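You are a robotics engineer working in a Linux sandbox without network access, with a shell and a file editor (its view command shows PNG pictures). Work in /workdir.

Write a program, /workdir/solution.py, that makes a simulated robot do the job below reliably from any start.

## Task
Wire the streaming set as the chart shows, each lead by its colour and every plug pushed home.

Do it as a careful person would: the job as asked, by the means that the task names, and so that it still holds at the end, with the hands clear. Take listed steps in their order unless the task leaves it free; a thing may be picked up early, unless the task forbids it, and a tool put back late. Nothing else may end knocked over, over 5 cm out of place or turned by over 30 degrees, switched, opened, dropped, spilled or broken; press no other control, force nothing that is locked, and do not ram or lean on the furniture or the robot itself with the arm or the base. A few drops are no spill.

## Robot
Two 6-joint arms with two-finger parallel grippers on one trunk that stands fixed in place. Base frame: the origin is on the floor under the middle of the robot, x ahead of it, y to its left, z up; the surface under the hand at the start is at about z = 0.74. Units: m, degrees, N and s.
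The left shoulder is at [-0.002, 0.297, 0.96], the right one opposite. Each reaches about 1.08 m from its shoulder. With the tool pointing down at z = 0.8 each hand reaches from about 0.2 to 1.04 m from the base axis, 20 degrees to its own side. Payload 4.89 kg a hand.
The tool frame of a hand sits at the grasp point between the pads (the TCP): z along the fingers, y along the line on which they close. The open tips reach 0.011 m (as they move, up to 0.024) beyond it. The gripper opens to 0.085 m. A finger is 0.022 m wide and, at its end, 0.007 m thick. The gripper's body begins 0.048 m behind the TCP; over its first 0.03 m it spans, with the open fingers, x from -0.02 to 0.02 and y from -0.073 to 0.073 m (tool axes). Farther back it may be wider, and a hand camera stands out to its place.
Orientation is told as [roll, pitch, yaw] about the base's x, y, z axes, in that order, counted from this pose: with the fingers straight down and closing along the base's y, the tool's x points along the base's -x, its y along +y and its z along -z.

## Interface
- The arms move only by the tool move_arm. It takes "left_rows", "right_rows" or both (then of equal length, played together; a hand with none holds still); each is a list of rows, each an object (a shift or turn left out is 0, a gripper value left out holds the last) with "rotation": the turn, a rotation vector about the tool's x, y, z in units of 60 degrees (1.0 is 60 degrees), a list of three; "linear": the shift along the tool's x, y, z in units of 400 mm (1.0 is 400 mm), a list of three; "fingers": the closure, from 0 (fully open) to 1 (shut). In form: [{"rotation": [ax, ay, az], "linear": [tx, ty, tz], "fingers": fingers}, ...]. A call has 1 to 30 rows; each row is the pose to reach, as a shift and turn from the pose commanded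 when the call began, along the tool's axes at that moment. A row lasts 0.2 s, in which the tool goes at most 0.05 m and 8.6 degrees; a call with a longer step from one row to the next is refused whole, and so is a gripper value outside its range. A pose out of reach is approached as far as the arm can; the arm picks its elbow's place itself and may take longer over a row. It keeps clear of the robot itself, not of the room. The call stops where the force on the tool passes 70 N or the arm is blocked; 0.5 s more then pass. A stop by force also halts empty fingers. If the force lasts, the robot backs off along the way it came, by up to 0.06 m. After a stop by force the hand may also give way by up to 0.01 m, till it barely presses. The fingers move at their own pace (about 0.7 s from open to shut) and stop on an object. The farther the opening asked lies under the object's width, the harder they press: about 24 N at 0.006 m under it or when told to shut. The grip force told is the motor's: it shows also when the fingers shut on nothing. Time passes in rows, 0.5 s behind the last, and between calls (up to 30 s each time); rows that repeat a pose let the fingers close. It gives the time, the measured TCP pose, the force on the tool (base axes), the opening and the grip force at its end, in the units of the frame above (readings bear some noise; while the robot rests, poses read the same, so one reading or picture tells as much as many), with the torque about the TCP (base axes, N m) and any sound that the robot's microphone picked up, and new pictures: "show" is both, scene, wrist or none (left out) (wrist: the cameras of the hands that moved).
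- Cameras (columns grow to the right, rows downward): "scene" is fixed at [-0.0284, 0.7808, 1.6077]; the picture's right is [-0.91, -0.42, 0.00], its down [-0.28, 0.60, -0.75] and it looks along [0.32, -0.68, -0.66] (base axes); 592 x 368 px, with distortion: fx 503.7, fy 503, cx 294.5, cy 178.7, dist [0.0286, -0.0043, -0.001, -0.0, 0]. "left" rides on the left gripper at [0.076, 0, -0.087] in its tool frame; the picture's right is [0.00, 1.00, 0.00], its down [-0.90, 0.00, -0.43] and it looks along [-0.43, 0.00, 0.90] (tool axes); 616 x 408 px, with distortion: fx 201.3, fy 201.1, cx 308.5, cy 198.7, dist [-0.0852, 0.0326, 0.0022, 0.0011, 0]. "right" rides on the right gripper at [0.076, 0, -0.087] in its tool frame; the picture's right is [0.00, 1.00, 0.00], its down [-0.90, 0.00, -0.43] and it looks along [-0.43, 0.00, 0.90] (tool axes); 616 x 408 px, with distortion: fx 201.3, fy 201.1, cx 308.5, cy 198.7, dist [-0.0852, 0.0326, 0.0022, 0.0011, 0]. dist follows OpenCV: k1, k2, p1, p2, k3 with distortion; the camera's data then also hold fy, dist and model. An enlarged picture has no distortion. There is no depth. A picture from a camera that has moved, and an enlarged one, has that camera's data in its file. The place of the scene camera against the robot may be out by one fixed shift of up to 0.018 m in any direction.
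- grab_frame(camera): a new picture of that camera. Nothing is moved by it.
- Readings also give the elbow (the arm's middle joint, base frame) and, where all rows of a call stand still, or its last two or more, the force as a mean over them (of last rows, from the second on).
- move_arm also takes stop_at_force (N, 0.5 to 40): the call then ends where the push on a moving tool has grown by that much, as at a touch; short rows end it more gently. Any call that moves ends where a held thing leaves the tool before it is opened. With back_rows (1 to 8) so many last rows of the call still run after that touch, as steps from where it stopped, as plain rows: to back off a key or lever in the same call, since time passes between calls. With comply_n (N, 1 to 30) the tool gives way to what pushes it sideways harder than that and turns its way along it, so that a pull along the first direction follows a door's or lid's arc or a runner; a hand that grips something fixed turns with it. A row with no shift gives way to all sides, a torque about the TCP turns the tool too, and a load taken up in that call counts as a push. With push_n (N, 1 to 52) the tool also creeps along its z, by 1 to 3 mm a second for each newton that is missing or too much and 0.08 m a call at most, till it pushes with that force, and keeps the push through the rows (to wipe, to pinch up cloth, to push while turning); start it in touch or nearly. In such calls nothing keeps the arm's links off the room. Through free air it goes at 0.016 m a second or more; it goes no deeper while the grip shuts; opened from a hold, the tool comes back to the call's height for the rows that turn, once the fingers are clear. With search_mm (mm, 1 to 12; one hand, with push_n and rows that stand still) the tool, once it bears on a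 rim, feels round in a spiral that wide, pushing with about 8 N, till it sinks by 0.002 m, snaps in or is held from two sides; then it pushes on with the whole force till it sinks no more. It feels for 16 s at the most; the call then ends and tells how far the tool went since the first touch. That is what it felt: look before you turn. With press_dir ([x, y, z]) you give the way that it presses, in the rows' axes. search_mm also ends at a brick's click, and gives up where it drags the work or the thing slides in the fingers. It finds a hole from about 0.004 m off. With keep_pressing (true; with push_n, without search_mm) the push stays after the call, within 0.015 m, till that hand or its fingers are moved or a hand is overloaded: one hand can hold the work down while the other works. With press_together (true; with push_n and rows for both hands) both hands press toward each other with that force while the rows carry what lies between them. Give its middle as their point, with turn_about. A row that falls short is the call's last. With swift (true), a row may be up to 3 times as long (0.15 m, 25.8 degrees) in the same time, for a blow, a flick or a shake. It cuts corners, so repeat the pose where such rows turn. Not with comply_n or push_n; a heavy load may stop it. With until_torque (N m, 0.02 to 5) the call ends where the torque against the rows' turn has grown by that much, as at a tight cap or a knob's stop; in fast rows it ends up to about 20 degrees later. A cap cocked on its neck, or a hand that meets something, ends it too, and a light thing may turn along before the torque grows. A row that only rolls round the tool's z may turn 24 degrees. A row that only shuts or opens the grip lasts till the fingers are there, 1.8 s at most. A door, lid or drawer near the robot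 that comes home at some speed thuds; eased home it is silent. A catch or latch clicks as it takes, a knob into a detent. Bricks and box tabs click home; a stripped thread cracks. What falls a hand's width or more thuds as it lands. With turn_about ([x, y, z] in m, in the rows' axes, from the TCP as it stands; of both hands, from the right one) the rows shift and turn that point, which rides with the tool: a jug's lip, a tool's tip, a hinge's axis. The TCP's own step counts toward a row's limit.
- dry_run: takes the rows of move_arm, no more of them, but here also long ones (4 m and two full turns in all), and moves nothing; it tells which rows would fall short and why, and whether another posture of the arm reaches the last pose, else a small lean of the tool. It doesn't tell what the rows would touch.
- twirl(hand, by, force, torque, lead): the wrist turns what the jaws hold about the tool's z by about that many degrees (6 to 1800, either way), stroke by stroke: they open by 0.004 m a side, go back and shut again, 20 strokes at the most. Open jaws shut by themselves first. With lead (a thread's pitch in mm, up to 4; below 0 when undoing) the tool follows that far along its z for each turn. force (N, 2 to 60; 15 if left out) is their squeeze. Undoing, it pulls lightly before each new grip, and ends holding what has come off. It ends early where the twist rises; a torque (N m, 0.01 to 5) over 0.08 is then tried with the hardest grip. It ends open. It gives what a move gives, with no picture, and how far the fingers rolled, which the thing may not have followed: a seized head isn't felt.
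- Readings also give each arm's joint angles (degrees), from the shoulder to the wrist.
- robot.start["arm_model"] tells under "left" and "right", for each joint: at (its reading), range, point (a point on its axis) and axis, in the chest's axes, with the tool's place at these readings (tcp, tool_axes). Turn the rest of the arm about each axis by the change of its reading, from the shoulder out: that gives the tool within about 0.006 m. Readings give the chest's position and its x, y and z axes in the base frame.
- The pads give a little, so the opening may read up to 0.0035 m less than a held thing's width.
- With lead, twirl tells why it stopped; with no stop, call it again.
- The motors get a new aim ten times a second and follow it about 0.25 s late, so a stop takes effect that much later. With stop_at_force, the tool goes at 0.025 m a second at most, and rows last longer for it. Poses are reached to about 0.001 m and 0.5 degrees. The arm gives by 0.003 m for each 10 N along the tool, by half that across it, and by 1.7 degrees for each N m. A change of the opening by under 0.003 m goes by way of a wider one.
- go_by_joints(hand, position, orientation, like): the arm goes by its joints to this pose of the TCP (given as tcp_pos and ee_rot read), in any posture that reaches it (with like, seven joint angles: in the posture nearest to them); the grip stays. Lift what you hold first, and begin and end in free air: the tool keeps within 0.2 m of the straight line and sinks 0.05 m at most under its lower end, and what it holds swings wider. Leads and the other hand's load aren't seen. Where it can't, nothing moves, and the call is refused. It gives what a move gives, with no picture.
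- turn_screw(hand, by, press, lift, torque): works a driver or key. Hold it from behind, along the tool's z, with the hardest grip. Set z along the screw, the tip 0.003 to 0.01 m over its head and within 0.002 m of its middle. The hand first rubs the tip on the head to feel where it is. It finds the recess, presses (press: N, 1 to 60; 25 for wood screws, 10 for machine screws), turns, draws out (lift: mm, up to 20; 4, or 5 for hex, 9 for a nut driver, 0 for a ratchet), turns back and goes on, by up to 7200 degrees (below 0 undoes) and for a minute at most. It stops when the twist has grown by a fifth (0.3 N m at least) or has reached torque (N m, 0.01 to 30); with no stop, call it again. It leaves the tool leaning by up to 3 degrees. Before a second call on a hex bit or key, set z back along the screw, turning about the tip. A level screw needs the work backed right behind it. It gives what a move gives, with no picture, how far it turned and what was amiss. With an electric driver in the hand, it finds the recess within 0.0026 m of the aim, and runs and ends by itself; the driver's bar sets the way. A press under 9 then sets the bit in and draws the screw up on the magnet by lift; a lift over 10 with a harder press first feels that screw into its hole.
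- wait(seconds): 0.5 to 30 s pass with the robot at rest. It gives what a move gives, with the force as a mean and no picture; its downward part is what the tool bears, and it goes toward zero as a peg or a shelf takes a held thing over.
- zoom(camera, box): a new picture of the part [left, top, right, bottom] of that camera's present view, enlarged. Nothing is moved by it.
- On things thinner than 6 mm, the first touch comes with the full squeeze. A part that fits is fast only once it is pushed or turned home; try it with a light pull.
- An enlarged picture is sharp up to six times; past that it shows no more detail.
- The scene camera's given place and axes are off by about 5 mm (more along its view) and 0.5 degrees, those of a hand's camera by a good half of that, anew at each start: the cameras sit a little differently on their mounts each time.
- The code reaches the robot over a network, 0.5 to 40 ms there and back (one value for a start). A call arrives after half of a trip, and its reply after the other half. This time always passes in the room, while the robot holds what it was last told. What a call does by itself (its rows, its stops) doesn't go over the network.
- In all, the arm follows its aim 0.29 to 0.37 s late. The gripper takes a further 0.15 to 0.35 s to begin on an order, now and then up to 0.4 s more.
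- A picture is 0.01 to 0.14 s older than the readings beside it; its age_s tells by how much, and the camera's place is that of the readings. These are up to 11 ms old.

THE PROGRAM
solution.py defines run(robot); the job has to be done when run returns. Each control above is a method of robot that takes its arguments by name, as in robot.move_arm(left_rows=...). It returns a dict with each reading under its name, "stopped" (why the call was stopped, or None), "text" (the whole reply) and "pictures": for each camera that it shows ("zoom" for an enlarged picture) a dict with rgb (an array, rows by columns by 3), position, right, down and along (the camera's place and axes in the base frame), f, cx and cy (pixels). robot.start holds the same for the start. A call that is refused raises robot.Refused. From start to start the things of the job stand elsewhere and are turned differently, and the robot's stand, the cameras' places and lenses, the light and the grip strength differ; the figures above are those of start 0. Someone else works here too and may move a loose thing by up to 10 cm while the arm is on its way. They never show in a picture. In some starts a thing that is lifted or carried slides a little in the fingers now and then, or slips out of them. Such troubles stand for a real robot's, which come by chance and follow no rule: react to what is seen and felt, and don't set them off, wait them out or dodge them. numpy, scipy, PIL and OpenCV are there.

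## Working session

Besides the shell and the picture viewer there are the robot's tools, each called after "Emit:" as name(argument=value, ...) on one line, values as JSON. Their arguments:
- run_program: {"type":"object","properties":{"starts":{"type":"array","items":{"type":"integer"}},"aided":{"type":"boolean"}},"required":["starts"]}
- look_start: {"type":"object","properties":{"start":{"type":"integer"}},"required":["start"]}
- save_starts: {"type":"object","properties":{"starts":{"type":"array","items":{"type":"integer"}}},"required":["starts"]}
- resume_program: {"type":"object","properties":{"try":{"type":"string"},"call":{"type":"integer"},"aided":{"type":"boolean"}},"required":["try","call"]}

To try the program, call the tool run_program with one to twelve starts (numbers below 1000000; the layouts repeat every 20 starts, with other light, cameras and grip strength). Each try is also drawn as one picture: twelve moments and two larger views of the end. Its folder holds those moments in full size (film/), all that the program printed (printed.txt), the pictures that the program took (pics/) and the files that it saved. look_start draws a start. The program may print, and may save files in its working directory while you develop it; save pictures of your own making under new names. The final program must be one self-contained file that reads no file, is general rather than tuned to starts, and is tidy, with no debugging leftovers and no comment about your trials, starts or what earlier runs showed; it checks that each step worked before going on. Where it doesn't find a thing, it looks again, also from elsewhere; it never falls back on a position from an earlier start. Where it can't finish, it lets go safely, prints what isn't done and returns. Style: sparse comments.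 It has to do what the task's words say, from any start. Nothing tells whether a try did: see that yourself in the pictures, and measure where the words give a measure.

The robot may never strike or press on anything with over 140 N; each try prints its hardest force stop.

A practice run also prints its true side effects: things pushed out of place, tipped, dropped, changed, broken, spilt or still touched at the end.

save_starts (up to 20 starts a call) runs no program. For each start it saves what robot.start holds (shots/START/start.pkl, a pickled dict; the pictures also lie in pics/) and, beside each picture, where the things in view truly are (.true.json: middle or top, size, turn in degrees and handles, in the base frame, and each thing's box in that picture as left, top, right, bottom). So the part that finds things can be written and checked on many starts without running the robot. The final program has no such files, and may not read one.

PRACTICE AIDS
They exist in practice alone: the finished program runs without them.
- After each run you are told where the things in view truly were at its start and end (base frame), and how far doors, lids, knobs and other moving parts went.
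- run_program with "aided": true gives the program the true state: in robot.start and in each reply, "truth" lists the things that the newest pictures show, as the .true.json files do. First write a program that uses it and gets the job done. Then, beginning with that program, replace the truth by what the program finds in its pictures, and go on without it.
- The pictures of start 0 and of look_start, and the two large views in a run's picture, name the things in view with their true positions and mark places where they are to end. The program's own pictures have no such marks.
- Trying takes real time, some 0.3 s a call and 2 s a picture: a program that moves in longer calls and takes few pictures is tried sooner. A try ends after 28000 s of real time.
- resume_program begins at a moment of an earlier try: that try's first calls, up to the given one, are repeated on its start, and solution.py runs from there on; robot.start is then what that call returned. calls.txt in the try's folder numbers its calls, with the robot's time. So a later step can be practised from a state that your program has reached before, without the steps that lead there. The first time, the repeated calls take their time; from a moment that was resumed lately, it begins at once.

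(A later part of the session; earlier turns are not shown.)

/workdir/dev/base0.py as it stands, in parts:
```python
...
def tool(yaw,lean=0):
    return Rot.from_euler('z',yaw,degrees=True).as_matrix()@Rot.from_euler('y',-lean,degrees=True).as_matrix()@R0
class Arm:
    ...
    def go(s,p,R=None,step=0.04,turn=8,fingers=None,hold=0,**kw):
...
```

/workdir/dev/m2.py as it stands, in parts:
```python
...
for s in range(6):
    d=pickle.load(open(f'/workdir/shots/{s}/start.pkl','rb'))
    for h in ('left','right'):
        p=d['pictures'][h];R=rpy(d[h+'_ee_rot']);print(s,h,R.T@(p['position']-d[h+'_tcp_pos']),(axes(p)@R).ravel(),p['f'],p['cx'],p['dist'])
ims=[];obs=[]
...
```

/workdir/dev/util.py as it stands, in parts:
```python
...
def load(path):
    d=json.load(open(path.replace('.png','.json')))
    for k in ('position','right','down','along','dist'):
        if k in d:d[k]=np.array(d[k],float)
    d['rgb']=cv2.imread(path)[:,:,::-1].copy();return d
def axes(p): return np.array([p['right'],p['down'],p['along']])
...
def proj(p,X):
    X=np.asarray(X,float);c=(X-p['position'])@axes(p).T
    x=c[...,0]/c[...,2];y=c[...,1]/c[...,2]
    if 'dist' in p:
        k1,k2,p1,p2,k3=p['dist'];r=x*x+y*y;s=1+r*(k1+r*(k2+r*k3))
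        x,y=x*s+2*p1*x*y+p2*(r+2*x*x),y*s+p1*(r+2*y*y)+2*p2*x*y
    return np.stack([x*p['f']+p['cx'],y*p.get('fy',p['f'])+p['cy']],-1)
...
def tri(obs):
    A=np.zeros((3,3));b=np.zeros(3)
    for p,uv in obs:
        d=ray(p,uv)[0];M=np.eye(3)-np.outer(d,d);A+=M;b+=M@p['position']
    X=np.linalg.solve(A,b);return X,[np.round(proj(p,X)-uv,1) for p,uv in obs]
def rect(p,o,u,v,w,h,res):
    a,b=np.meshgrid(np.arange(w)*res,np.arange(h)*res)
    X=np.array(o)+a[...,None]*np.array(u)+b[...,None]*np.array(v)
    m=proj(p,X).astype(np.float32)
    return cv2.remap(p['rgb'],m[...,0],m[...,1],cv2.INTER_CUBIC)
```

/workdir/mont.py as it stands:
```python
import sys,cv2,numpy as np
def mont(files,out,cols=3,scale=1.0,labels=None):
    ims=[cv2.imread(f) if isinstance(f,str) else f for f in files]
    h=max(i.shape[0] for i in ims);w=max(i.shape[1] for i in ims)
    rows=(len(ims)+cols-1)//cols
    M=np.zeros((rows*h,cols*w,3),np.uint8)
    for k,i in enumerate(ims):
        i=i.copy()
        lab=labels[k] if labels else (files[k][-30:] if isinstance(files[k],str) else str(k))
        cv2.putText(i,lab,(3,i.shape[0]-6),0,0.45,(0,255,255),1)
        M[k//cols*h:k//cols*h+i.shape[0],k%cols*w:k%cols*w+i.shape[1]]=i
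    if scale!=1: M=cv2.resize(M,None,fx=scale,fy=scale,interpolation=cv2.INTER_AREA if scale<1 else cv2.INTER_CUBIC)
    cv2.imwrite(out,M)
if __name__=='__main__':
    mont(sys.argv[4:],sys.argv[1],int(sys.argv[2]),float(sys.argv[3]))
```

```bash
cd /workdir; python3 - <<'E'
import re
L=open('runs/005_start0/printed.txt').read().split('\n')
k=0
for i,l in enumerate(L):
    if l.startswith('OFFSET'): print(l, L[i+2][L[i+2].find(' at '):][:110]);k=i
for l in L[k+4:k+44]:
    print(l[l.find('cmd'):][:62] if l.startswith('left t') else l,end=' ' if l.startswith('left t') else '\n')
E
cd runs/005_start0/pics; ls *.png; python3 /workdir/mont.py /workdir/v/s0.png 3 0.8 $(ls *.png | tail -n 8)
```

```text
OFFSET 0 0  at [0.4805, -0.1845, 0.7971] [0.3, 0.0, 0.5] F [-0.4, 2.4, 1.3] T [0.07, -0.02, 0.09] gap 0.0162 24.0 None
OFFSET 0.001 0  at [0.4799, -0.184, 0.7969] [0.1, -0.1, 0.2] F [-1.3, -0.7, 3.3] T [-0.04, -0.09, -0.03] gap 0.0162 23.6 None
OFFSET 0.002 0  at [0.4802, -0.1835, 0.7968] [0.0, -0.2, 0.0] F [-1.5, -2.5, 2.7] T [-0.03, -0.12, -0.09] gap 0.0162 23.9 Non
OFFSET 0.003 0  at [0.4804, -0.1833, 0.7969] [-0.1, -0.2, -0.2] F [-2.0, -4.4, 0.7] T [-0.06, -0.05, -0.17] gap 0.0162 24.2 N
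OFFSET -0.001 0  at [0.4739, -0.185, 0.7963] [0.1, -0.2, 0.3] F [-0.6, 1.7, 0.4] T [0.04, -0.04, 0.0] gap 0.0162 23.6 stopped 
OFFSET -0.002 0  at [0.4736, -0.1851, 0.7966] [-0.1, 0.3, -0.1] F [-0.8, 1.7, 0.5] T [0.04, -0.01, 0.03] gap 0.0162 23.8 stopp
OFFSET -0.003 0  at [0.4721, -0.1875, 0.7976] [0.1, -0.1, -0.2] F [-2.1, -0.5, -0.9] T [-0.01, 0.09, -0.01] gap 0.0162 23.2 st
OFFSET 0 0.001  at [0.4809, -0.184, 0.7968] [0.2, -0.2, -0.1] F [0.4, 0.4, 0.8] T [0.04, -0.03, 0.02] gap 0.0162 23.9 None
OFFSET 0 0.002  at [0.4805, -0.1841, 0.797] [0.2, -0.2, -0.1] F [0.3, 0.8, -0.4] T [0.01, 0.04, 0.02] gap 0.0162 23.8 None
OFFSET 0 0.003  at [0.481, -0.1838, 0.7977] [0.2, 0.3, -0.1] F [-2.6, 0.8, -5.4] T [0.05, 0.22, 0.01] gap 0.0162 24.7 None
OFFSET 0 -0.001  at [0.4739, -0.1842, 0.796] [0.1, -0.2, -0.2] F [0.1, 0.7, 0.0] T [-0.02, -0.02, -0.02] gap 0.0162 24.0 stopp
OFFSET 0 -0.002  at [0.4724, -0.1832, 0.795] [-0.1, 0.2, 0.3] F [-1.7, -0.2, 0.2] T [-0.04, 0.01, -0.03] gap 0.0162 24.1 stopp
OFFSET 0 -0.003  at [0.472, -0.1835, 0.7929] [0.1, -0.1, -0.1] F [-1.2, -0.1, 0.4] T [-0.01, 0.01, 0.04] gap 0.0162 23.7 stopp
cmd [ 0.468  -0.1836  0.7968] at [0.4686, -0.1846, 0.7968] [0. cmd [ 0.472  -0.1836  0.7968] at [0.4725, -0.1842, 0.7967] [0.       ['left_mean force: [0.0, -0.11, -0.34]']
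cmd [ 0.474  -0.1836  0.7968] at [0.4747, -0.184, 0.7967] [0.1       ['left_mean force: [0.09, 0.58, 0.18]']
cmd [ 0.476  -0.1836  0.7968] at [0.4766, -0.1836, 0.797] [0.1       ['left_mean force: [-0.02, -0.3, 0.23]']
cmd [ 0.478  -0.1836  0.7968] at [0.4789, -0.1835, 0.7971] [0.       ['left_mean force: [0.06, -0.32, 0.02]']
cmd [ 0.48   -0.1836  0.7968] at [0.481, -0.1838, 0.797] [0.1,       ['left_mean force: [-0.14, -0.51, 0.34]']
cmd [ 0.482  -0.1836  0.7968] at [0.4826, -0.1838, 0.7971] [0.       ['left_mean force: [-2.66, -0.04, 0.67]']
cmd [ 0.484  -0.1836  0.7968] at [0.4831, -0.1838, 0.7971] [0.       ['left_mean force: [-4.23, 0.4, 1.17]']
cmd [ 0.486  -0.1836  0.7968] at [0.4854, -0.1839, 0.7973] [0.       ['left_mean force: [-4.1, 1.69, 1.07]']
cmd [ 0.488  -0.1836  0.7968] at [0.4879, -0.1836, 0.7971] [0.       ['left_mean force: [-3.92, 0.26, 0.69]']
cmd [ 0.49   -0.1836  0.7968] at [0.4895, -0.184, 0.7973] [0.2       ['left_mean force: [-5.52, 2.2, 0.99]']
cmd [ 0.492  -0.1836  0.7968] at [0.4902, -0.1841, 0.7973] [0.       ['left_mean force: [-8.33, 3.15, 1.46]']
cmd [ 0.494  -0.1836  0.7968] at [0.4909, -0.1841, 0.7973] [-0       ['left_mean force: [-12.07, 2.9, 3.53]']
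cmd [ 0.496  -0.1836  0.7968] at [0.4917, -0.1841, 0.7975] [-0       ['left_mean force: [-14.49, 2.84, 3.65]']
cmd [ 0.498  -0.1836  0.7968] at [0.495, -0.1841, 0.7974] [-0.       ['left_mean force: [-12.27, 3.34, 3.71]']
cmd [ 0.5    -0.1836  0.7968] at [0.4969, -0.184, 0.7974] [-0.       ['left_mean force: [-11.83, 3.6, 3.99]']
cmd [ 0.502  -0.1836  0.7968] at [0.4986, -0.1839, 0.7974] [-0       ['left_mean force: [-11.9, 1.38, 4.13]']
cmd [ 0.504  -0.1836  0.7968] at [0.5008, -0.1842, 0.7974] [-0       ['left_mean force: [-12.08, 2.13, 2.05]', 'heard: snap']
cmd [ 0.506  -0.1836  0.7968] at [0.5022, -0.184, 0.7973] [-0.       ['left_mean force: [-14.42, 3.42, 4.35]']
cmd [ 0.508  -0.1836  0.7968] at [0.5023, -0.184, 0.7974] [0.0       ['left_mean force: [-17.53, 3.57, 3.36]']
cmd [ 0.51   -0.1836  0.7968] at [0.5024, -0.1841, 0.7974] [0. 035_left.png
035_scene.png
085_left.png
087_zoom.png
113_zoom.png
122_left.png
122_scene.png
123_left.png
123_scene.png
124_zoom.png
```

View /workdir/v/s0.png

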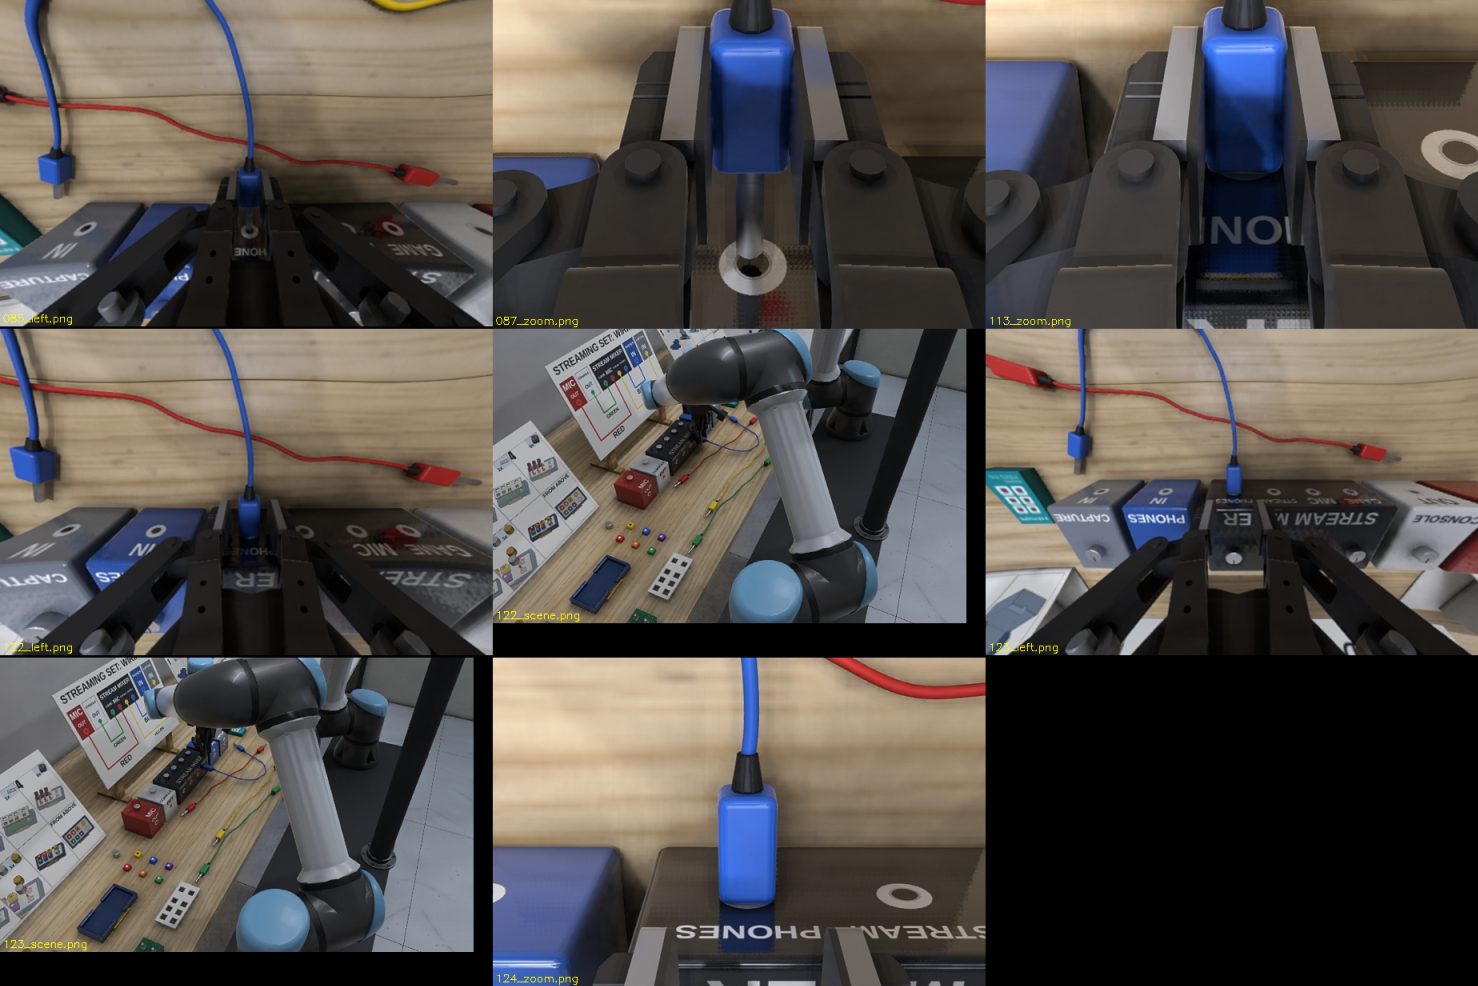

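```bash
cd /workdir/dev; cat > m3.py <<'E'
from util import *
import pickle
import numpy as np
from scipy.spatial.transform import Rotation as Rot
R0=np.diag([-1.,1.,-1.])
np.set_printoptions(precision=4,suppress=True,linewidth=200)
M=[];ims=[]
for s in range(20):
    d=pickle.load(open(f'/workdir/shots/{s}/start.pkl','rb'))
    for h in ('left','right'):
        p=d['pictures'][h];M.append(np.r_[R0.T@(p['position']-d[h+'_tcp_pos']),(axes(p)@R0)[2]])
        T=json.load(open(f'/workdir/shots/{s}/pics/000_{h}.true.json'))['things']
        im=p['rgb'].astype(float);hsv=cv2.cvtColor(p['rgb'],cv2.COLOR_RGB2HSV)
        w=(hsv[...,0]>8)&(hsv[...,0]<26)&(hsv[...,1]>40)&(hsv[...,1]<160)&(hsv[...,2]>60);w[200:]=0
        wood=np.median(im[w],0);lr=np.log((im[w][:,2]+4)/(im[w][:,1]+4))
        out=[]
        for t in T:
            if t['name'].endswith('plug'):
                lead=[l for l in T if l['name']==t['name'].replace('plug','lead')]
                if not lead: continue
                c=np.array(t['centre']);e=min(lead[0]['corners'],key=lambda q:np.linalg.norm(q-c));b=c+(e-c)*10/36
                u,v=np.round(proj(p,b)).astype(int)
                if 2<u<612 and 2<v<220: out.append((t['name'][0],im[v-1:v+2,u-1:u+2].reshape(-1,3).mean(0).astype(int).tolist()))
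        if h=='left':print(s,wood,np.percentile(lr,[1,50,99]).round(2),out[:5])
print(np.mean(M,0),np.std(M,0))
E
python3 m3.py; cat > m4.py <<'E'
from util import *
P=lambda n:load(f'/workdir/runs/003_start0/pics/{n}.png')
a,b=P('003_zoom'),P('000_left')
b=load('/workdir/shots/0/pics/000_left.png')
print(tri([(a,(528,241)),(b,(332,239))]), tri([(a,(473,359)),(b,(292,320))]))
c=P('001_left')
im=rect(b,[0.66,0.2,0.816],[0,-1,0],[-1,0,0],1300,400,0.0005)
im2=rect(c,[0.66,0.4,0.74],[0,-1,0],[-1,0,0],1300,700,0.0008)
cv2.imwrite('/workdir/v/a.png',np.vstack([im,im2])[:,:,::-1])
E
python3 m4.py
```

```text
0 [145. 128. 106.] [-0.34 -0.17 -0.1 ] [('r', [131, 63, 63]), ('r', [148, 49, 45]), ('b', [42, 58, 105]), ('b', [49, 70, 131]), ('y', [140, 114, 31])]
1 [173. 150. 117.] [-0.4  -0.23 -0.1 ] [('r', [97, 38, 29]), ('b', [41, 55, 90]), ('b', [51, 53, 70])]
2 [142. 121.  90.] [-0.44 -0.28 -0.14] [('r', [185, 93, 88]), ('r', [167, 49, 42]), ('b', [90, 111, 170]), ('b', [53, 87, 163]), ('y', [212, 180, 78])]
3 [164. 138.  99.] [-0.48 -0.31 -0.11] []
4 [130. 106.  77.] [-0.41 -0.3  -0.1 ] [('b', [77, 92, 143]), ('b', [37, 64, 124])]
5 [163. 134. 100.] [-0.52 -0.27 -0.09] [('r', [205, 100, 96]), ('b', [114, 129, 189]), ('b', [58, 95, 179]), ('y', [238, 192, 71])]
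6 [172. 153. 116.] [-0.4  -0.26 -0.14] [('r', [224, 114, 109]), ('b', [123, 150, 216]), ('b', [65, 107, 192])]
7 [164. 146. 105.] [-0.44 -0.31 -0.16] [('r', [202, 105, 97]), ('r', [185, 54, 44]), ('b', [80, 111, 176]), ('b', [62, 104, 182])]
8 [152. 128.  94.] [-0.41 -0.3  -0.11] [('r', [194, 93, 88]), ('b', [100, 121, 183]), ('b', [63, 99, 179])]
9 [158. 136. 103.] [-0.44 -0.26 -0.11] []
10 [161. 139. 103.] [-0.46 -0.29 -0.14] [('r', [173, 80, 72]), ('r', [182, 55, 44]), ('g', [90, 146, 95]), ('g', [55, 127, 65]), ('b', [69, 93, 152])]
11 [147. 127.  96.] [-0.44 -0.27 -0.12] [('r', [110, 43, 35]), ('r', [122, 47, 38]), ('b', [61, 81, 134]), ('b', [58, 79, 131]), ('y', [132, 104, 24])]
12 [158. 132.  92.] [-0.5  -0.35 -0.13] [('r', [190, 76, 66]), ('r', [185, 50, 40]), ('g', [98, 154, 96]), ('g', [67, 147, 72]), ('b', [93, 117, 173])]
13 [164. 137. 100.] [-0.48 -0.29 -0.09] []
14 [138. 118.  92.] [-0.45 -0.23 -0.12] [('r', [146, 64, 61]), ('r', [143, 48, 44]), ('g', [34, 67, 33]), ('b', [64, 84, 142]), ('b', [46, 70, 130])]
15 [151. 131. 100.] [-0.46 -0.26 -0.13] [('r', [190, 98, 96]), ('r', [173, 59, 54]), ('b', [76, 104, 173])]
16 [161. 138. 105.] [-0.48 -0.26 -0.13] [('r', [201, 99, 97]), ('b', [94, 120, 190]), ('b', [58, 97, 185]), ('y', [232, 197, 89]), ('y', [227, 189, 51])]
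17 [144. 126.  94.] [-0.44 -0.26 -0.15] [('r', [171, 72, 69]), ('r', [165, 49, 42]), ('b', [86, 114, 180]), ('b', [45, 82, 157]), ('y', [206, 179, 78])]
18 [134. 116.  88.] [-0.37 -0.26 -0.14] [('r', [165, 75, 72]), ('b', [70, 96, 164])]
19 [136. 116.  89.] [-0.53 -0.25 -0.12] [('r', [166, 68, 64]), ('r', [127, 38, 33]), ('b', [70, 95, 164]), ('b', [52, 81, 149]), ('y', [200, 169, 77])]
[ 0.0763  0.0001 -0.0863 -0.4305  0.0003  0.9026] [0.0004 0.0005 0.0003 0.0008 0.001  0.0004]
(array([0.64438825, 0.09533097, 0.90259683]), [array([-56.6,  21.5]), array([ 25.7, -19.8])]) (array([0.66490602, 0.04552699, 1.01154983]), [array([-51.2,  34.2]), array([ 39.8, -32.7])])
```

View /workdir/v/a.png

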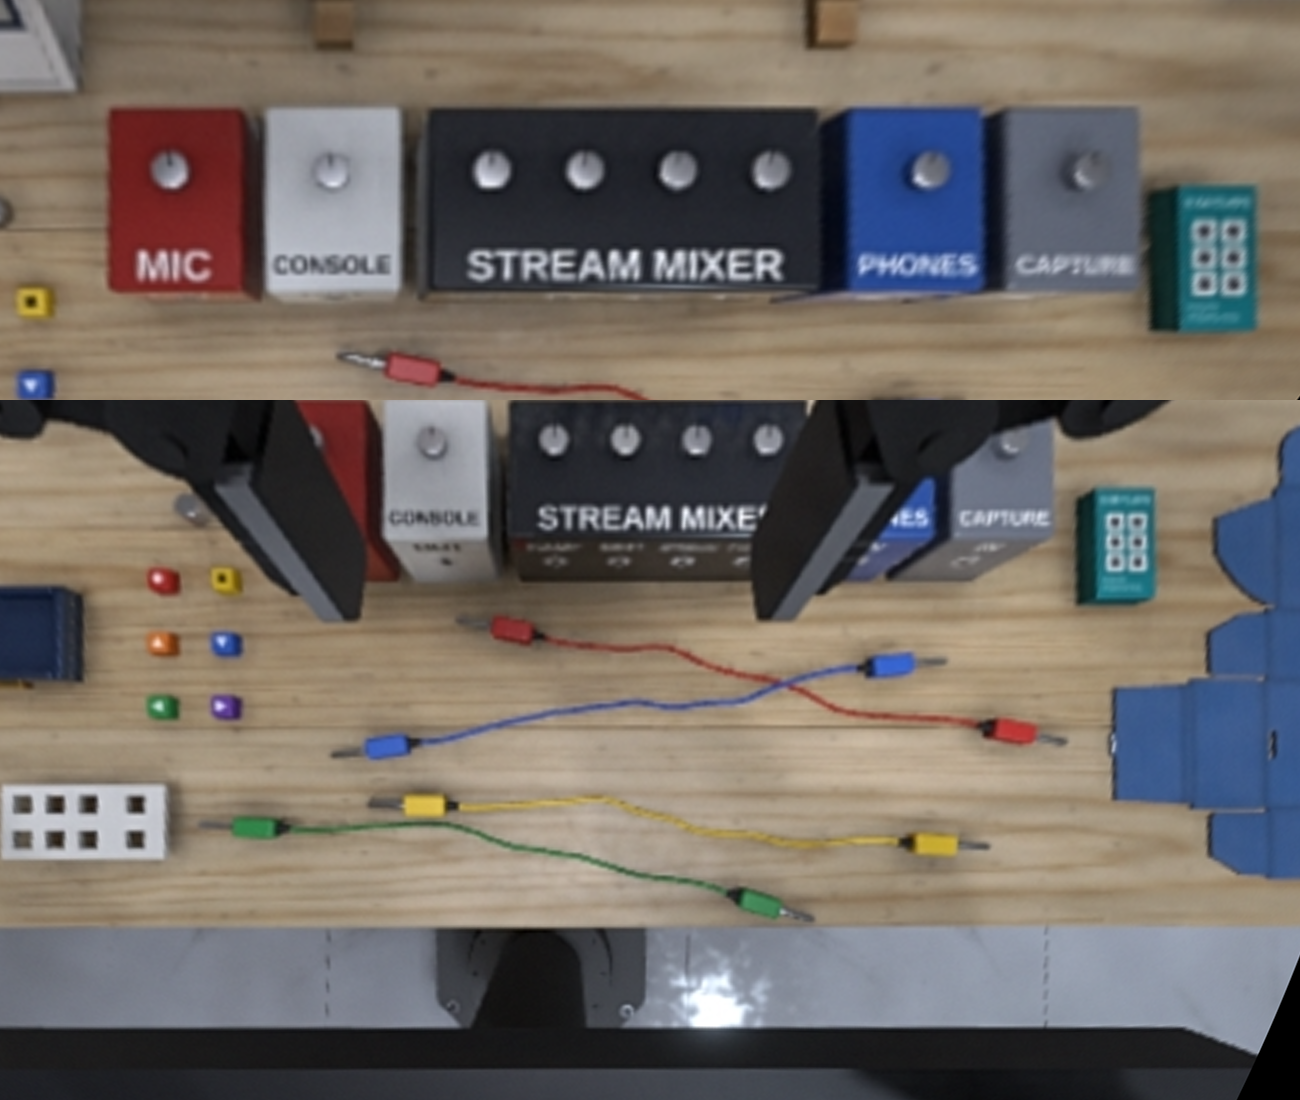

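```bash
cd /workdir; cat > dev/e4.py <<'E'
def run(robot):
    L=Arm(robot,'left');R=Arm(robot,'right')
    R.go([0.42,-0.6,1.12])
    def dry(A,p,Rm):
        rows=A.rows(p,Rm,step=0.15,turn=40)
        r=robot.dry_run(**{A.side+'_rows':rows});print(p,{k:v for k,v in r.items()})
    L.go([0.40,0.1,0.95],tool(0,0))
    dry(L,[0.35,0.1,0.77],tool(90))
    dry(L,[0.233,-0.314,0.77],tool(-90))
    dry(L,[0.246,-0.405,0.77],tool(-90))
    dry(L,[0.284,0.299,0.77],tool(97))
    dry(L,[0.25,0.33,0.77],tool(97))
    dry(L,[0.3,0.0,0.77],tool(170))
    dry(R,[0.233,-0.314,0.77],tool(-90))
    dry(R,[0.265,-0.273,0.77],tool(-90))
    r=L.go([0.44,-0.11,1.01],tool(0,60),hold=2,show='both')
    for b in ([0,0,616,408],[150,60,466,225],[250,50,350,250],[300,100,320,120]):
        z=robot.zoom(camera='left',box=b);p=z['pictures']['zoom'];print(b,z['text'],p['rgb'].shape,p['f'],p['cx'],p['cy'],list(z))
    L.go([0.35,0.2,0.95],tool(0,0))
    r=L.go([0.2,0.36,0.86],tool(0,0));print(r['text'])
    r=robot.move_arm(left_rows=[{'linear':[-0.1,0,0]}]*3);print(r['text'])
    r=robot.move_arm(left_rows=[{'linear':[-0.1,0,0]}]*3);print(r['left_tcp_pos'],r['stopped'],list(r))
E
cat dev/base0.py dev/e4.py > solution.py
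```

```text
(no output)
```

Emit:
run_program(starts=[0], aided=true)

```text
start 0: the program ran to its end; ended at 13 s after 19 calls; force stops 0; side effects: none; picture: runs/006_start0/film.png
truly, at the start (base frame, m): red lead middle [0.441, -0.207, 0.743]; red plug middle [0.481, -0.002, 0.748], turned 110.0 degrees; red plug middle [0.398, -0.411, 0.748], turned 94.0 degrees; green lead middle [0.308, -0.009, 0.743]; green plug middle [0.326, 0.198, 0.748], turned 95.0 degrees; green plug middle [0.263, -0.213, 0.748], turned 103.0 degrees; blue lead middle [0.421, -0.111, 0.744]; blue plug middle [0.387, 0.096, 0.748], turned 132.0 degrees; blue plug middle [0.453, -0.317, 0.748], turned 96.0 degrees; yellow lead middle [0.329, -0.142, 0.743]; yellow plug middle [0.343, 0.066, 0.748], turned 81.0 degrees; yellow plug middle [0.312, -0.35, 0.748], turned 125.0 degrees; keycap box middle [0.545, -0.485, 0.748], turned -90.0 degrees; blue mailer left lid wing middle [0.548, -0.6, 0.741], turned to 0.0 degrees (shut 90.0, open 0.0); blue mailer left back ear middle [0.469, -0.591, 0.741], turned to 0.0 degrees (shut 90.0, open 0.0); blue mailer left inner wall middle [0.391, -0.518, 0.741], turned to -0.0 degrees (shut 90.0, open 0.0)
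truly, at the end (base frame, m): red lead middle [0.441, -0.207, 0.743]; red plug middle [0.481, -0.002, 0.748], turned 110.0 degrees; red plug middle [0.398, -0.411, 0.748], turned 94.0 degrees; green lead middle [0.308, -0.009, 0.743]; green plug middle [0.326, 0.198, 0.748], turned 95.0 degrees; green plug middle [0.263, -0.213, 0.748], turned 103.0 degrees; blue lead middle [0.421, -0.111, 0.744]; blue plug middle [0.387, 0.096, 0.748], turned 132.0 degrees; blue plug middle [0.453, -0.317, 0.748], turned 96.0 degrees; yellow lead middle [0.329, -0.142, 0.743]; yellow plug middle [0.343, 0.066, 0.748], turned 81.0 degrees; yellow plug middle [0.312, -0.35, 0.748], turned 125.0 degrees; switch plate middle [0.33, 0.315, 0.756], turned -90.0 degrees; plate rest middle [0.33, 0.315, 0.747], turned -90.0 degrees; green keycap middle [0.42, 0.265, 0.746], turned -90.0 degrees; purple keycap middle [0.42, 0.215, 0.746], turned -90.0 degrees
truly, parts that move: blue mailer left lid wing turns from 90 (shut) to 0 (open) degrees: 0 at the start, 0 to 0 on the way, 0 at the end; blue mailer left back ear turns from 90 (shut) to 0 (open) degrees: 0 at the start, 0 to 0 on the way, 0 at the end; blue mailer left inner wall turns from 90 (shut) to 0 (open) degrees: -0 at the start, -0 to -0 on the way, -0 at the end; blue mailer left outer wall turns from 90 (shut) to 0 (open) degrees: -0 at the start, -0 to -0 on the way, -0 at the end; blue mailer left wall top turns from 90 (shut) to 0 (open) degrees: -0 at the start, -0 to -0 on the way, -0 at the end
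es']
left t 9.1 cmd [0.35 0.2  0.95] at [0.3493, 0.2013, 0.9508] [-0.4, -0.1, -0.2] F [-0.4, -0.2, 0.5] T [-0.01, 0.02, -0.05] gap 0.0856 0.1 None
left t 10.7 cmd [0.2  0.36 0.86] at [0.2506, 0.3049, 0.8908] [-0.2, 0.0, -0.2] F [-0.2, -0.2, -0.2] T [-0.01, 0.03, 0.01] gap 0.0856 0.0 None
time_s: 10.7
left_tcp_pos: [0.2506, 0.3049, 0.8908]
left_ee_rot: [-0.2, 0.0, -0.2]
left_force: [-0.2, -0.2, -0.2]
left_torque: [-0.01, 0.03, 0.01]
left_finger_gap: 0.0856
left_finger_force: 0.0
left_joint angles: [-6.2, -43.1, 0.0, 153.6, 110.6, 89.7, -6.4]
left_elbow: [-0.2276, 0.3837, 1.2708]
left hand out of reach, approached as far as the arm can: row 5 (row 5: the arm would meet the robot's body; short by 0.041 m and 0.0 degrees)
right_tcp_pos: [0.4193, -0.6016, 1.1206]
right_ee_rot: [0.0, 0.0, 0.1]
right_force: [0.7, 0.8, -1.0]
right_torque: [-0.03, 0.02, 0.04]
right_finger_gap: 0.0851
right_finger_force: 0.1
right_joint angles: [-46.3, -15.4, 0.0, 106.5, 91.1, 90.0, -46.3]
right_elbow: [-0.0145, -0.3339, 1.3691]
left joints allow a turn about the tool's z of: [170.0, -180.0]
chest position: [-0.0001, -0.0, 0.9599]
chest axes: [[1.0, 0.0001, 0.0], [-0.0001, 1.0, 0.0], [0.0, 0.0, 1.0]]
time_s: 12.0
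left_tcp_pos: [0.2909, 0.3055, 0.8891]
left_ee_rot: [-0.2, 0.0, -0.2]
left_force: [1.0, -0.6, 0.0]
left_mean force: [1.42, 0.04, 0.32]
left_torque: [0.01, -0.01, 0.01]
left_finger_gap: 0.0856
left_finger_force: 0.0
left_joint angles: [-5.2, -31.6, 0.0, 150.7, 119.1, 89.8, -5.4]
left_elbow: [-0.1606, 0.3919, 1.3208]
right_tcp_pos: [0.4191, -0.6018, 1.1206]
right_ee_rot: [0.0, 0.0, 0.0]
right_force: [-0.2, 0.4, 0.6]
right_mean force: [-0.13, -0.13, 0.1]
right_torque: [-0.03, 0.01, -0.01]
right_finger_gap: 0.0851
right_finger_force: 0.1
right_joint angles: [-46.3, -15.4, 0.0, 106.5, 91.1, 90.0, -46.3]
right_elbow: [-0.0145, -0.3339, 1.3691]
left joints allow a turn about the tool's z of: [170.0, -180.0]
chest position: [-0.0001, -0.0, 0.9599]
chest axes: [[1.0, 0.0, 0.0], [0.0, 1.0, 0.0], [0.0, 0.0, 1.0]]
[0.3301, 0.3051, 0.8887] None ['stopped', 'text', 'time_s', 'left_tcp_pos', 'left_ee_rot', 'left_force', 'left_mean force', 'left_torque', 'left_finger_gap', 'left_finger_force', 'left_joint angles', 'left_elbow', 'right_tcp_pos', 'right_ee_rot', 'right_force', 'right_mean force', 'right_torque', 'right_finger_gap', 'right_finger_force', 'right_joint angles', 'right_elbow', "left joints allow a turn about the tool's z of", 'chest position', 'chest axes', 'truth', 'pictures']
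```

```bash
cd /workdir; grep -E '^\[' runs/006_start0/printed.txt | cut -c1-700; cd runs/006_start0/pics; python3 /workdir/mont.py /workdir/v/s0.png 3 0.9 $(ls *.png | tail -n +4 | head -3)
```

```text
[0.35, 0.1, 0.77] {'stopped': None, 'text': 'every row is in reach', 'every row is in reach': '', 'truth': [{'name': 'red lead', 'centre': [0.441, -0.207, 0.743], 'corners': [[0.405, -0.378, 0.748], [0.405, -0.378, 0.748], [0.475, -0.035, 0.748], [0.475, -0.035, 0.748]], 'top_z': 0.748}, {'name': 'red plug', 'centre': [0.481, -0.002, 0.748], 'size': [0.016, 0.016, 0.072], 'yaw': 110.0, 'tilt': 90, 'foot_top_z': [0.74, 0.756]}, {'name': 'red plug', 'centre': [0.398, -0.411, 0.748], 'size': [0.016, 0.016, 0.072], 'yaw': 94.0, 'tilt': 90, 'foot_top_z': [0.74, 0.756]}, {'name': 'green lead', 'centre': [0.308, -0.009, 0.743], 'corners': [[0.273, -0.181, 0.748], [0.273, -0.181, 0.748], [0.324, 0.1
[0.233, -0.314, 0.77] {'stopped': None, 'text': 'left hand would fall short: row 4 (row 4: the arm would meet the other arm; short by 0.072 m and 14.0 degrees; no clear posture reaches the last pose from here; it does with the tool turned by [0.0, 30.0, 0.0] degrees about the base axes)', 'left hand would fall short': 'row 4 (row 4: the arm would meet the other arm; short by 0.072 m and 14.0 degrees; no clear posture reaches the last pose from here; it does with the tool turned by [0.0, 30.0, 0.0] degrees about the base axes)', 'truth': [{'name': 'red lead', 'centre': [0.441, -0.207, 0.743], 'corners': [[0.405, -0.378, 0.748], [0.405, -0.378, 0.748], [0.475, -0.035, 0.748], [0.475, -0.035, 0
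[0.246, -0.405, 0.77] {'stopped': None, 'text': 'left hand would fall short: row 3, 4 (row 3: the arm would meet the other arm; short by 0.004 m and 1.0 degrees; no clear posture reaches the last pose from here; it does with the tool turned by [-21.0, 21.0, 0.0] degrees about the base axes)', 'left hand would fall short': 'row 3, 4 (row 3: the arm would meet the other arm; short by 0.004 m and 1.0 degrees; no clear posture reaches the last pose from here; it does with the tool turned by [-21.0, 21.0, 0.0] degrees about the base axes)', 'truth': [{'name': 'red lead', 'centre': [0.441, -0.207, 0.743], 'corners': [[0.405, -0.378, 0.748], [0.405, -0.378, 0.748], [0.475, -0.035, 0.748], [0.475, -
[0.284, 0.299, 0.77] {'stopped': None, 'text': "left hand would fall short: row 3 (row 3: the arm would meet the robot's body; short by 0.022 m and 7.0 degrees; no clear posture reaches the last pose from here; it does with the tool turned by [2.0, -15.0, 0.0] degrees about the base axes)", 'left hand would fall short': "row 3 (row 3: the arm would meet the robot's body; short by 0.022 m and 7.0 degrees; no clear posture reaches the last pose from here; it does with the tool turned by [2.0, -15.0, 0.0] degrees about the base axes)", 'truth': [{'name': 'red lead', 'centre': [0.441, -0.207, 0.743], 'corners': [[0.405, -0.378, 0.748], [0.405, -0.378, 0.748], [0.475, -0.035, 0.748], [0.475, -0.0
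[0.25, 0.33, 0.77] {'stopped': None, 'text': "left hand would fall short: row 3 (row 3: the arm would meet the robot's body; short by 0.068 m and 20.0 degrees; another posture of the arm reaches the last pose)", 'left hand would fall short': "row 3 (row 3: the arm would meet the robot's body; short by 0.068 m and 20.0 degrees; another posture of the arm reaches the last pose)", 'truth': [{'name': 'red lead', 'centre': [0.441, -0.207, 0.743], 'corners': [[0.405, -0.378, 0.748], [0.405, -0.378, 0.748], [0.475, -0.035, 0.748], [0.475, -0.035, 0.748]], 'top_z': 0.748}, {'name': 'red plug', 'centre': [0.481, -0.002, 0.748], 'size': [0.016, 0.016, 0.072], 'yaw': 110.0, 'tilt': 90, 'foot_top_z': [0
[0.3, 0.0, 0.77] {'stopped': None, 'text': 'left hand would fall short: row 5 (row 5: joint 6 at its end (1 is at the shoulder); short by 0.048 m and 35.0 degrees; another posture of the arm reaches the last pose)', 'left hand would fall short': 'row 5 (row 5: joint 6 at its end (1 is at the shoulder); short by 0.048 m and 35.0 degrees; another posture of the arm reaches the last pose)', 'truth': [{'name': 'red lead', 'centre': [0.441, -0.207, 0.743], 'corners': [[0.405, -0.378, 0.748], [0.405, -0.378, 0.748], [0.475, -0.035, 0.748], [0.475, -0.035, 0.748]], 'top_z': 0.748}, {'name': 'red plug', 'centre': [0.481, -0.002, 0.748], 'size': [0.016, 0.016, 0.072], 'yaw': 110.0, 'tilt': 90, 'foot_
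[0.233, -0.314, 0.77] {'stopped': None, 'text': "right hand would fall short: row 4 (row 4: the arm would meet the robot's body; short by 0.116 m and 22.0 degrees; another posture of the arm reaches the last pose)", 'right hand would fall short': "row 4 (row 4: the arm would meet the robot's body; short by 0.116 m and 22.0 degrees; another posture of the arm reaches the last pose)", 'truth': [{'name': 'red lead', 'centre': [0.441, -0.207, 0.743], 'corners': [[0.405, -0.378, 0.748], [0.405, -0.378, 0.748], [0.475, -0.035, 0.748], [0.475, -0.035, 0.748]], 'top_z': 0.748}, {'name': 'red plug', 'centre': [0.481, -0.002, 0.748], 'size': [0.016, 0.016, 0.072], 'yaw': 110.0, 'tilt': 90, 'foot_top_z
[0.265, -0.273, 0.77] {'stopped': None, 'text': "right hand would fall short: row 4 (row 4: the arm would meet the robot's body; short by 0.08 m and 15.0 degrees; no clear posture reaches the last pose from here; it does with the tool turned by [0.0, 15.0, 0.0] degrees about the base axes)", 'right hand would fall short': "row 4 (row 4: the arm would meet the robot's body; short by 0.08 m and 15.0 degrees; no clear posture reaches the last pose from here; it does with the tool turned by [0.0, 15.0, 0.0] degrees about the base axes)", 'truth': [{'name': 'red lead', 'centre': [0.441, -0.207, 0.743], 'corners': [[0.405, -0.378, 0.748], [0.405, -0.378, 0.748], [0.475, -0.035, 0.748], [0.475, -0.
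[0, 0, 616, 408] 0.95 times; it has an f, cx and cy of its own (411, 616, 3) 191.4 309.4 201.4 ['stopped', 'text', '0.95 times; it has an f, cx and cy of its own', 'truth', 'pictures']
[150, 60, 466, 225] 1.84 times; it has an f, cx and cy of its own (411, 616, 3) 369.4 310.0 316.4 ['stopped', 'text', '1.84 times; it has an f, cx and cy of its own', 'truth', 'pictures']
[250, 50, 350, 250] 1.97 times; it has an f, cx and cy of its own (411, 616, 3) 396.4 325.9 308.4 ['stopped', 'text', '1.97 times; it has an f, cx and cy of its own', 'truth', 'pictures']
[300, 100, 320, 120] 10.73 times; it has an f, cx and cy of its own (411, 616, 3) 2160.3 291.9 1176.7 ['stopped', 'text', '10.73 times; it has an f, cx and cy of its own', 'truth', 'pictures']
[0.3301, 0.3051, 0.8887] None ['stopped', 'text', 'time_s', 'left_tcp_pos', 'left_ee_rot', 'left_force', 'left_mean force', 'left_torque', 'left_finger_gap', 'left_finger_force', 'left_joint angles', 'left_elbow', 'right_tcp_pos', 'right_ee_rot', 'right_force', 'right_mean force', 'right_torque', 'right_finger_gap', 'right_finger_force', 'right_joint angles', 'right_elbow', "left joints allow a turn about the tool's z of", 'chest position', 'chest axes', 'truth', 'pictures']
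```

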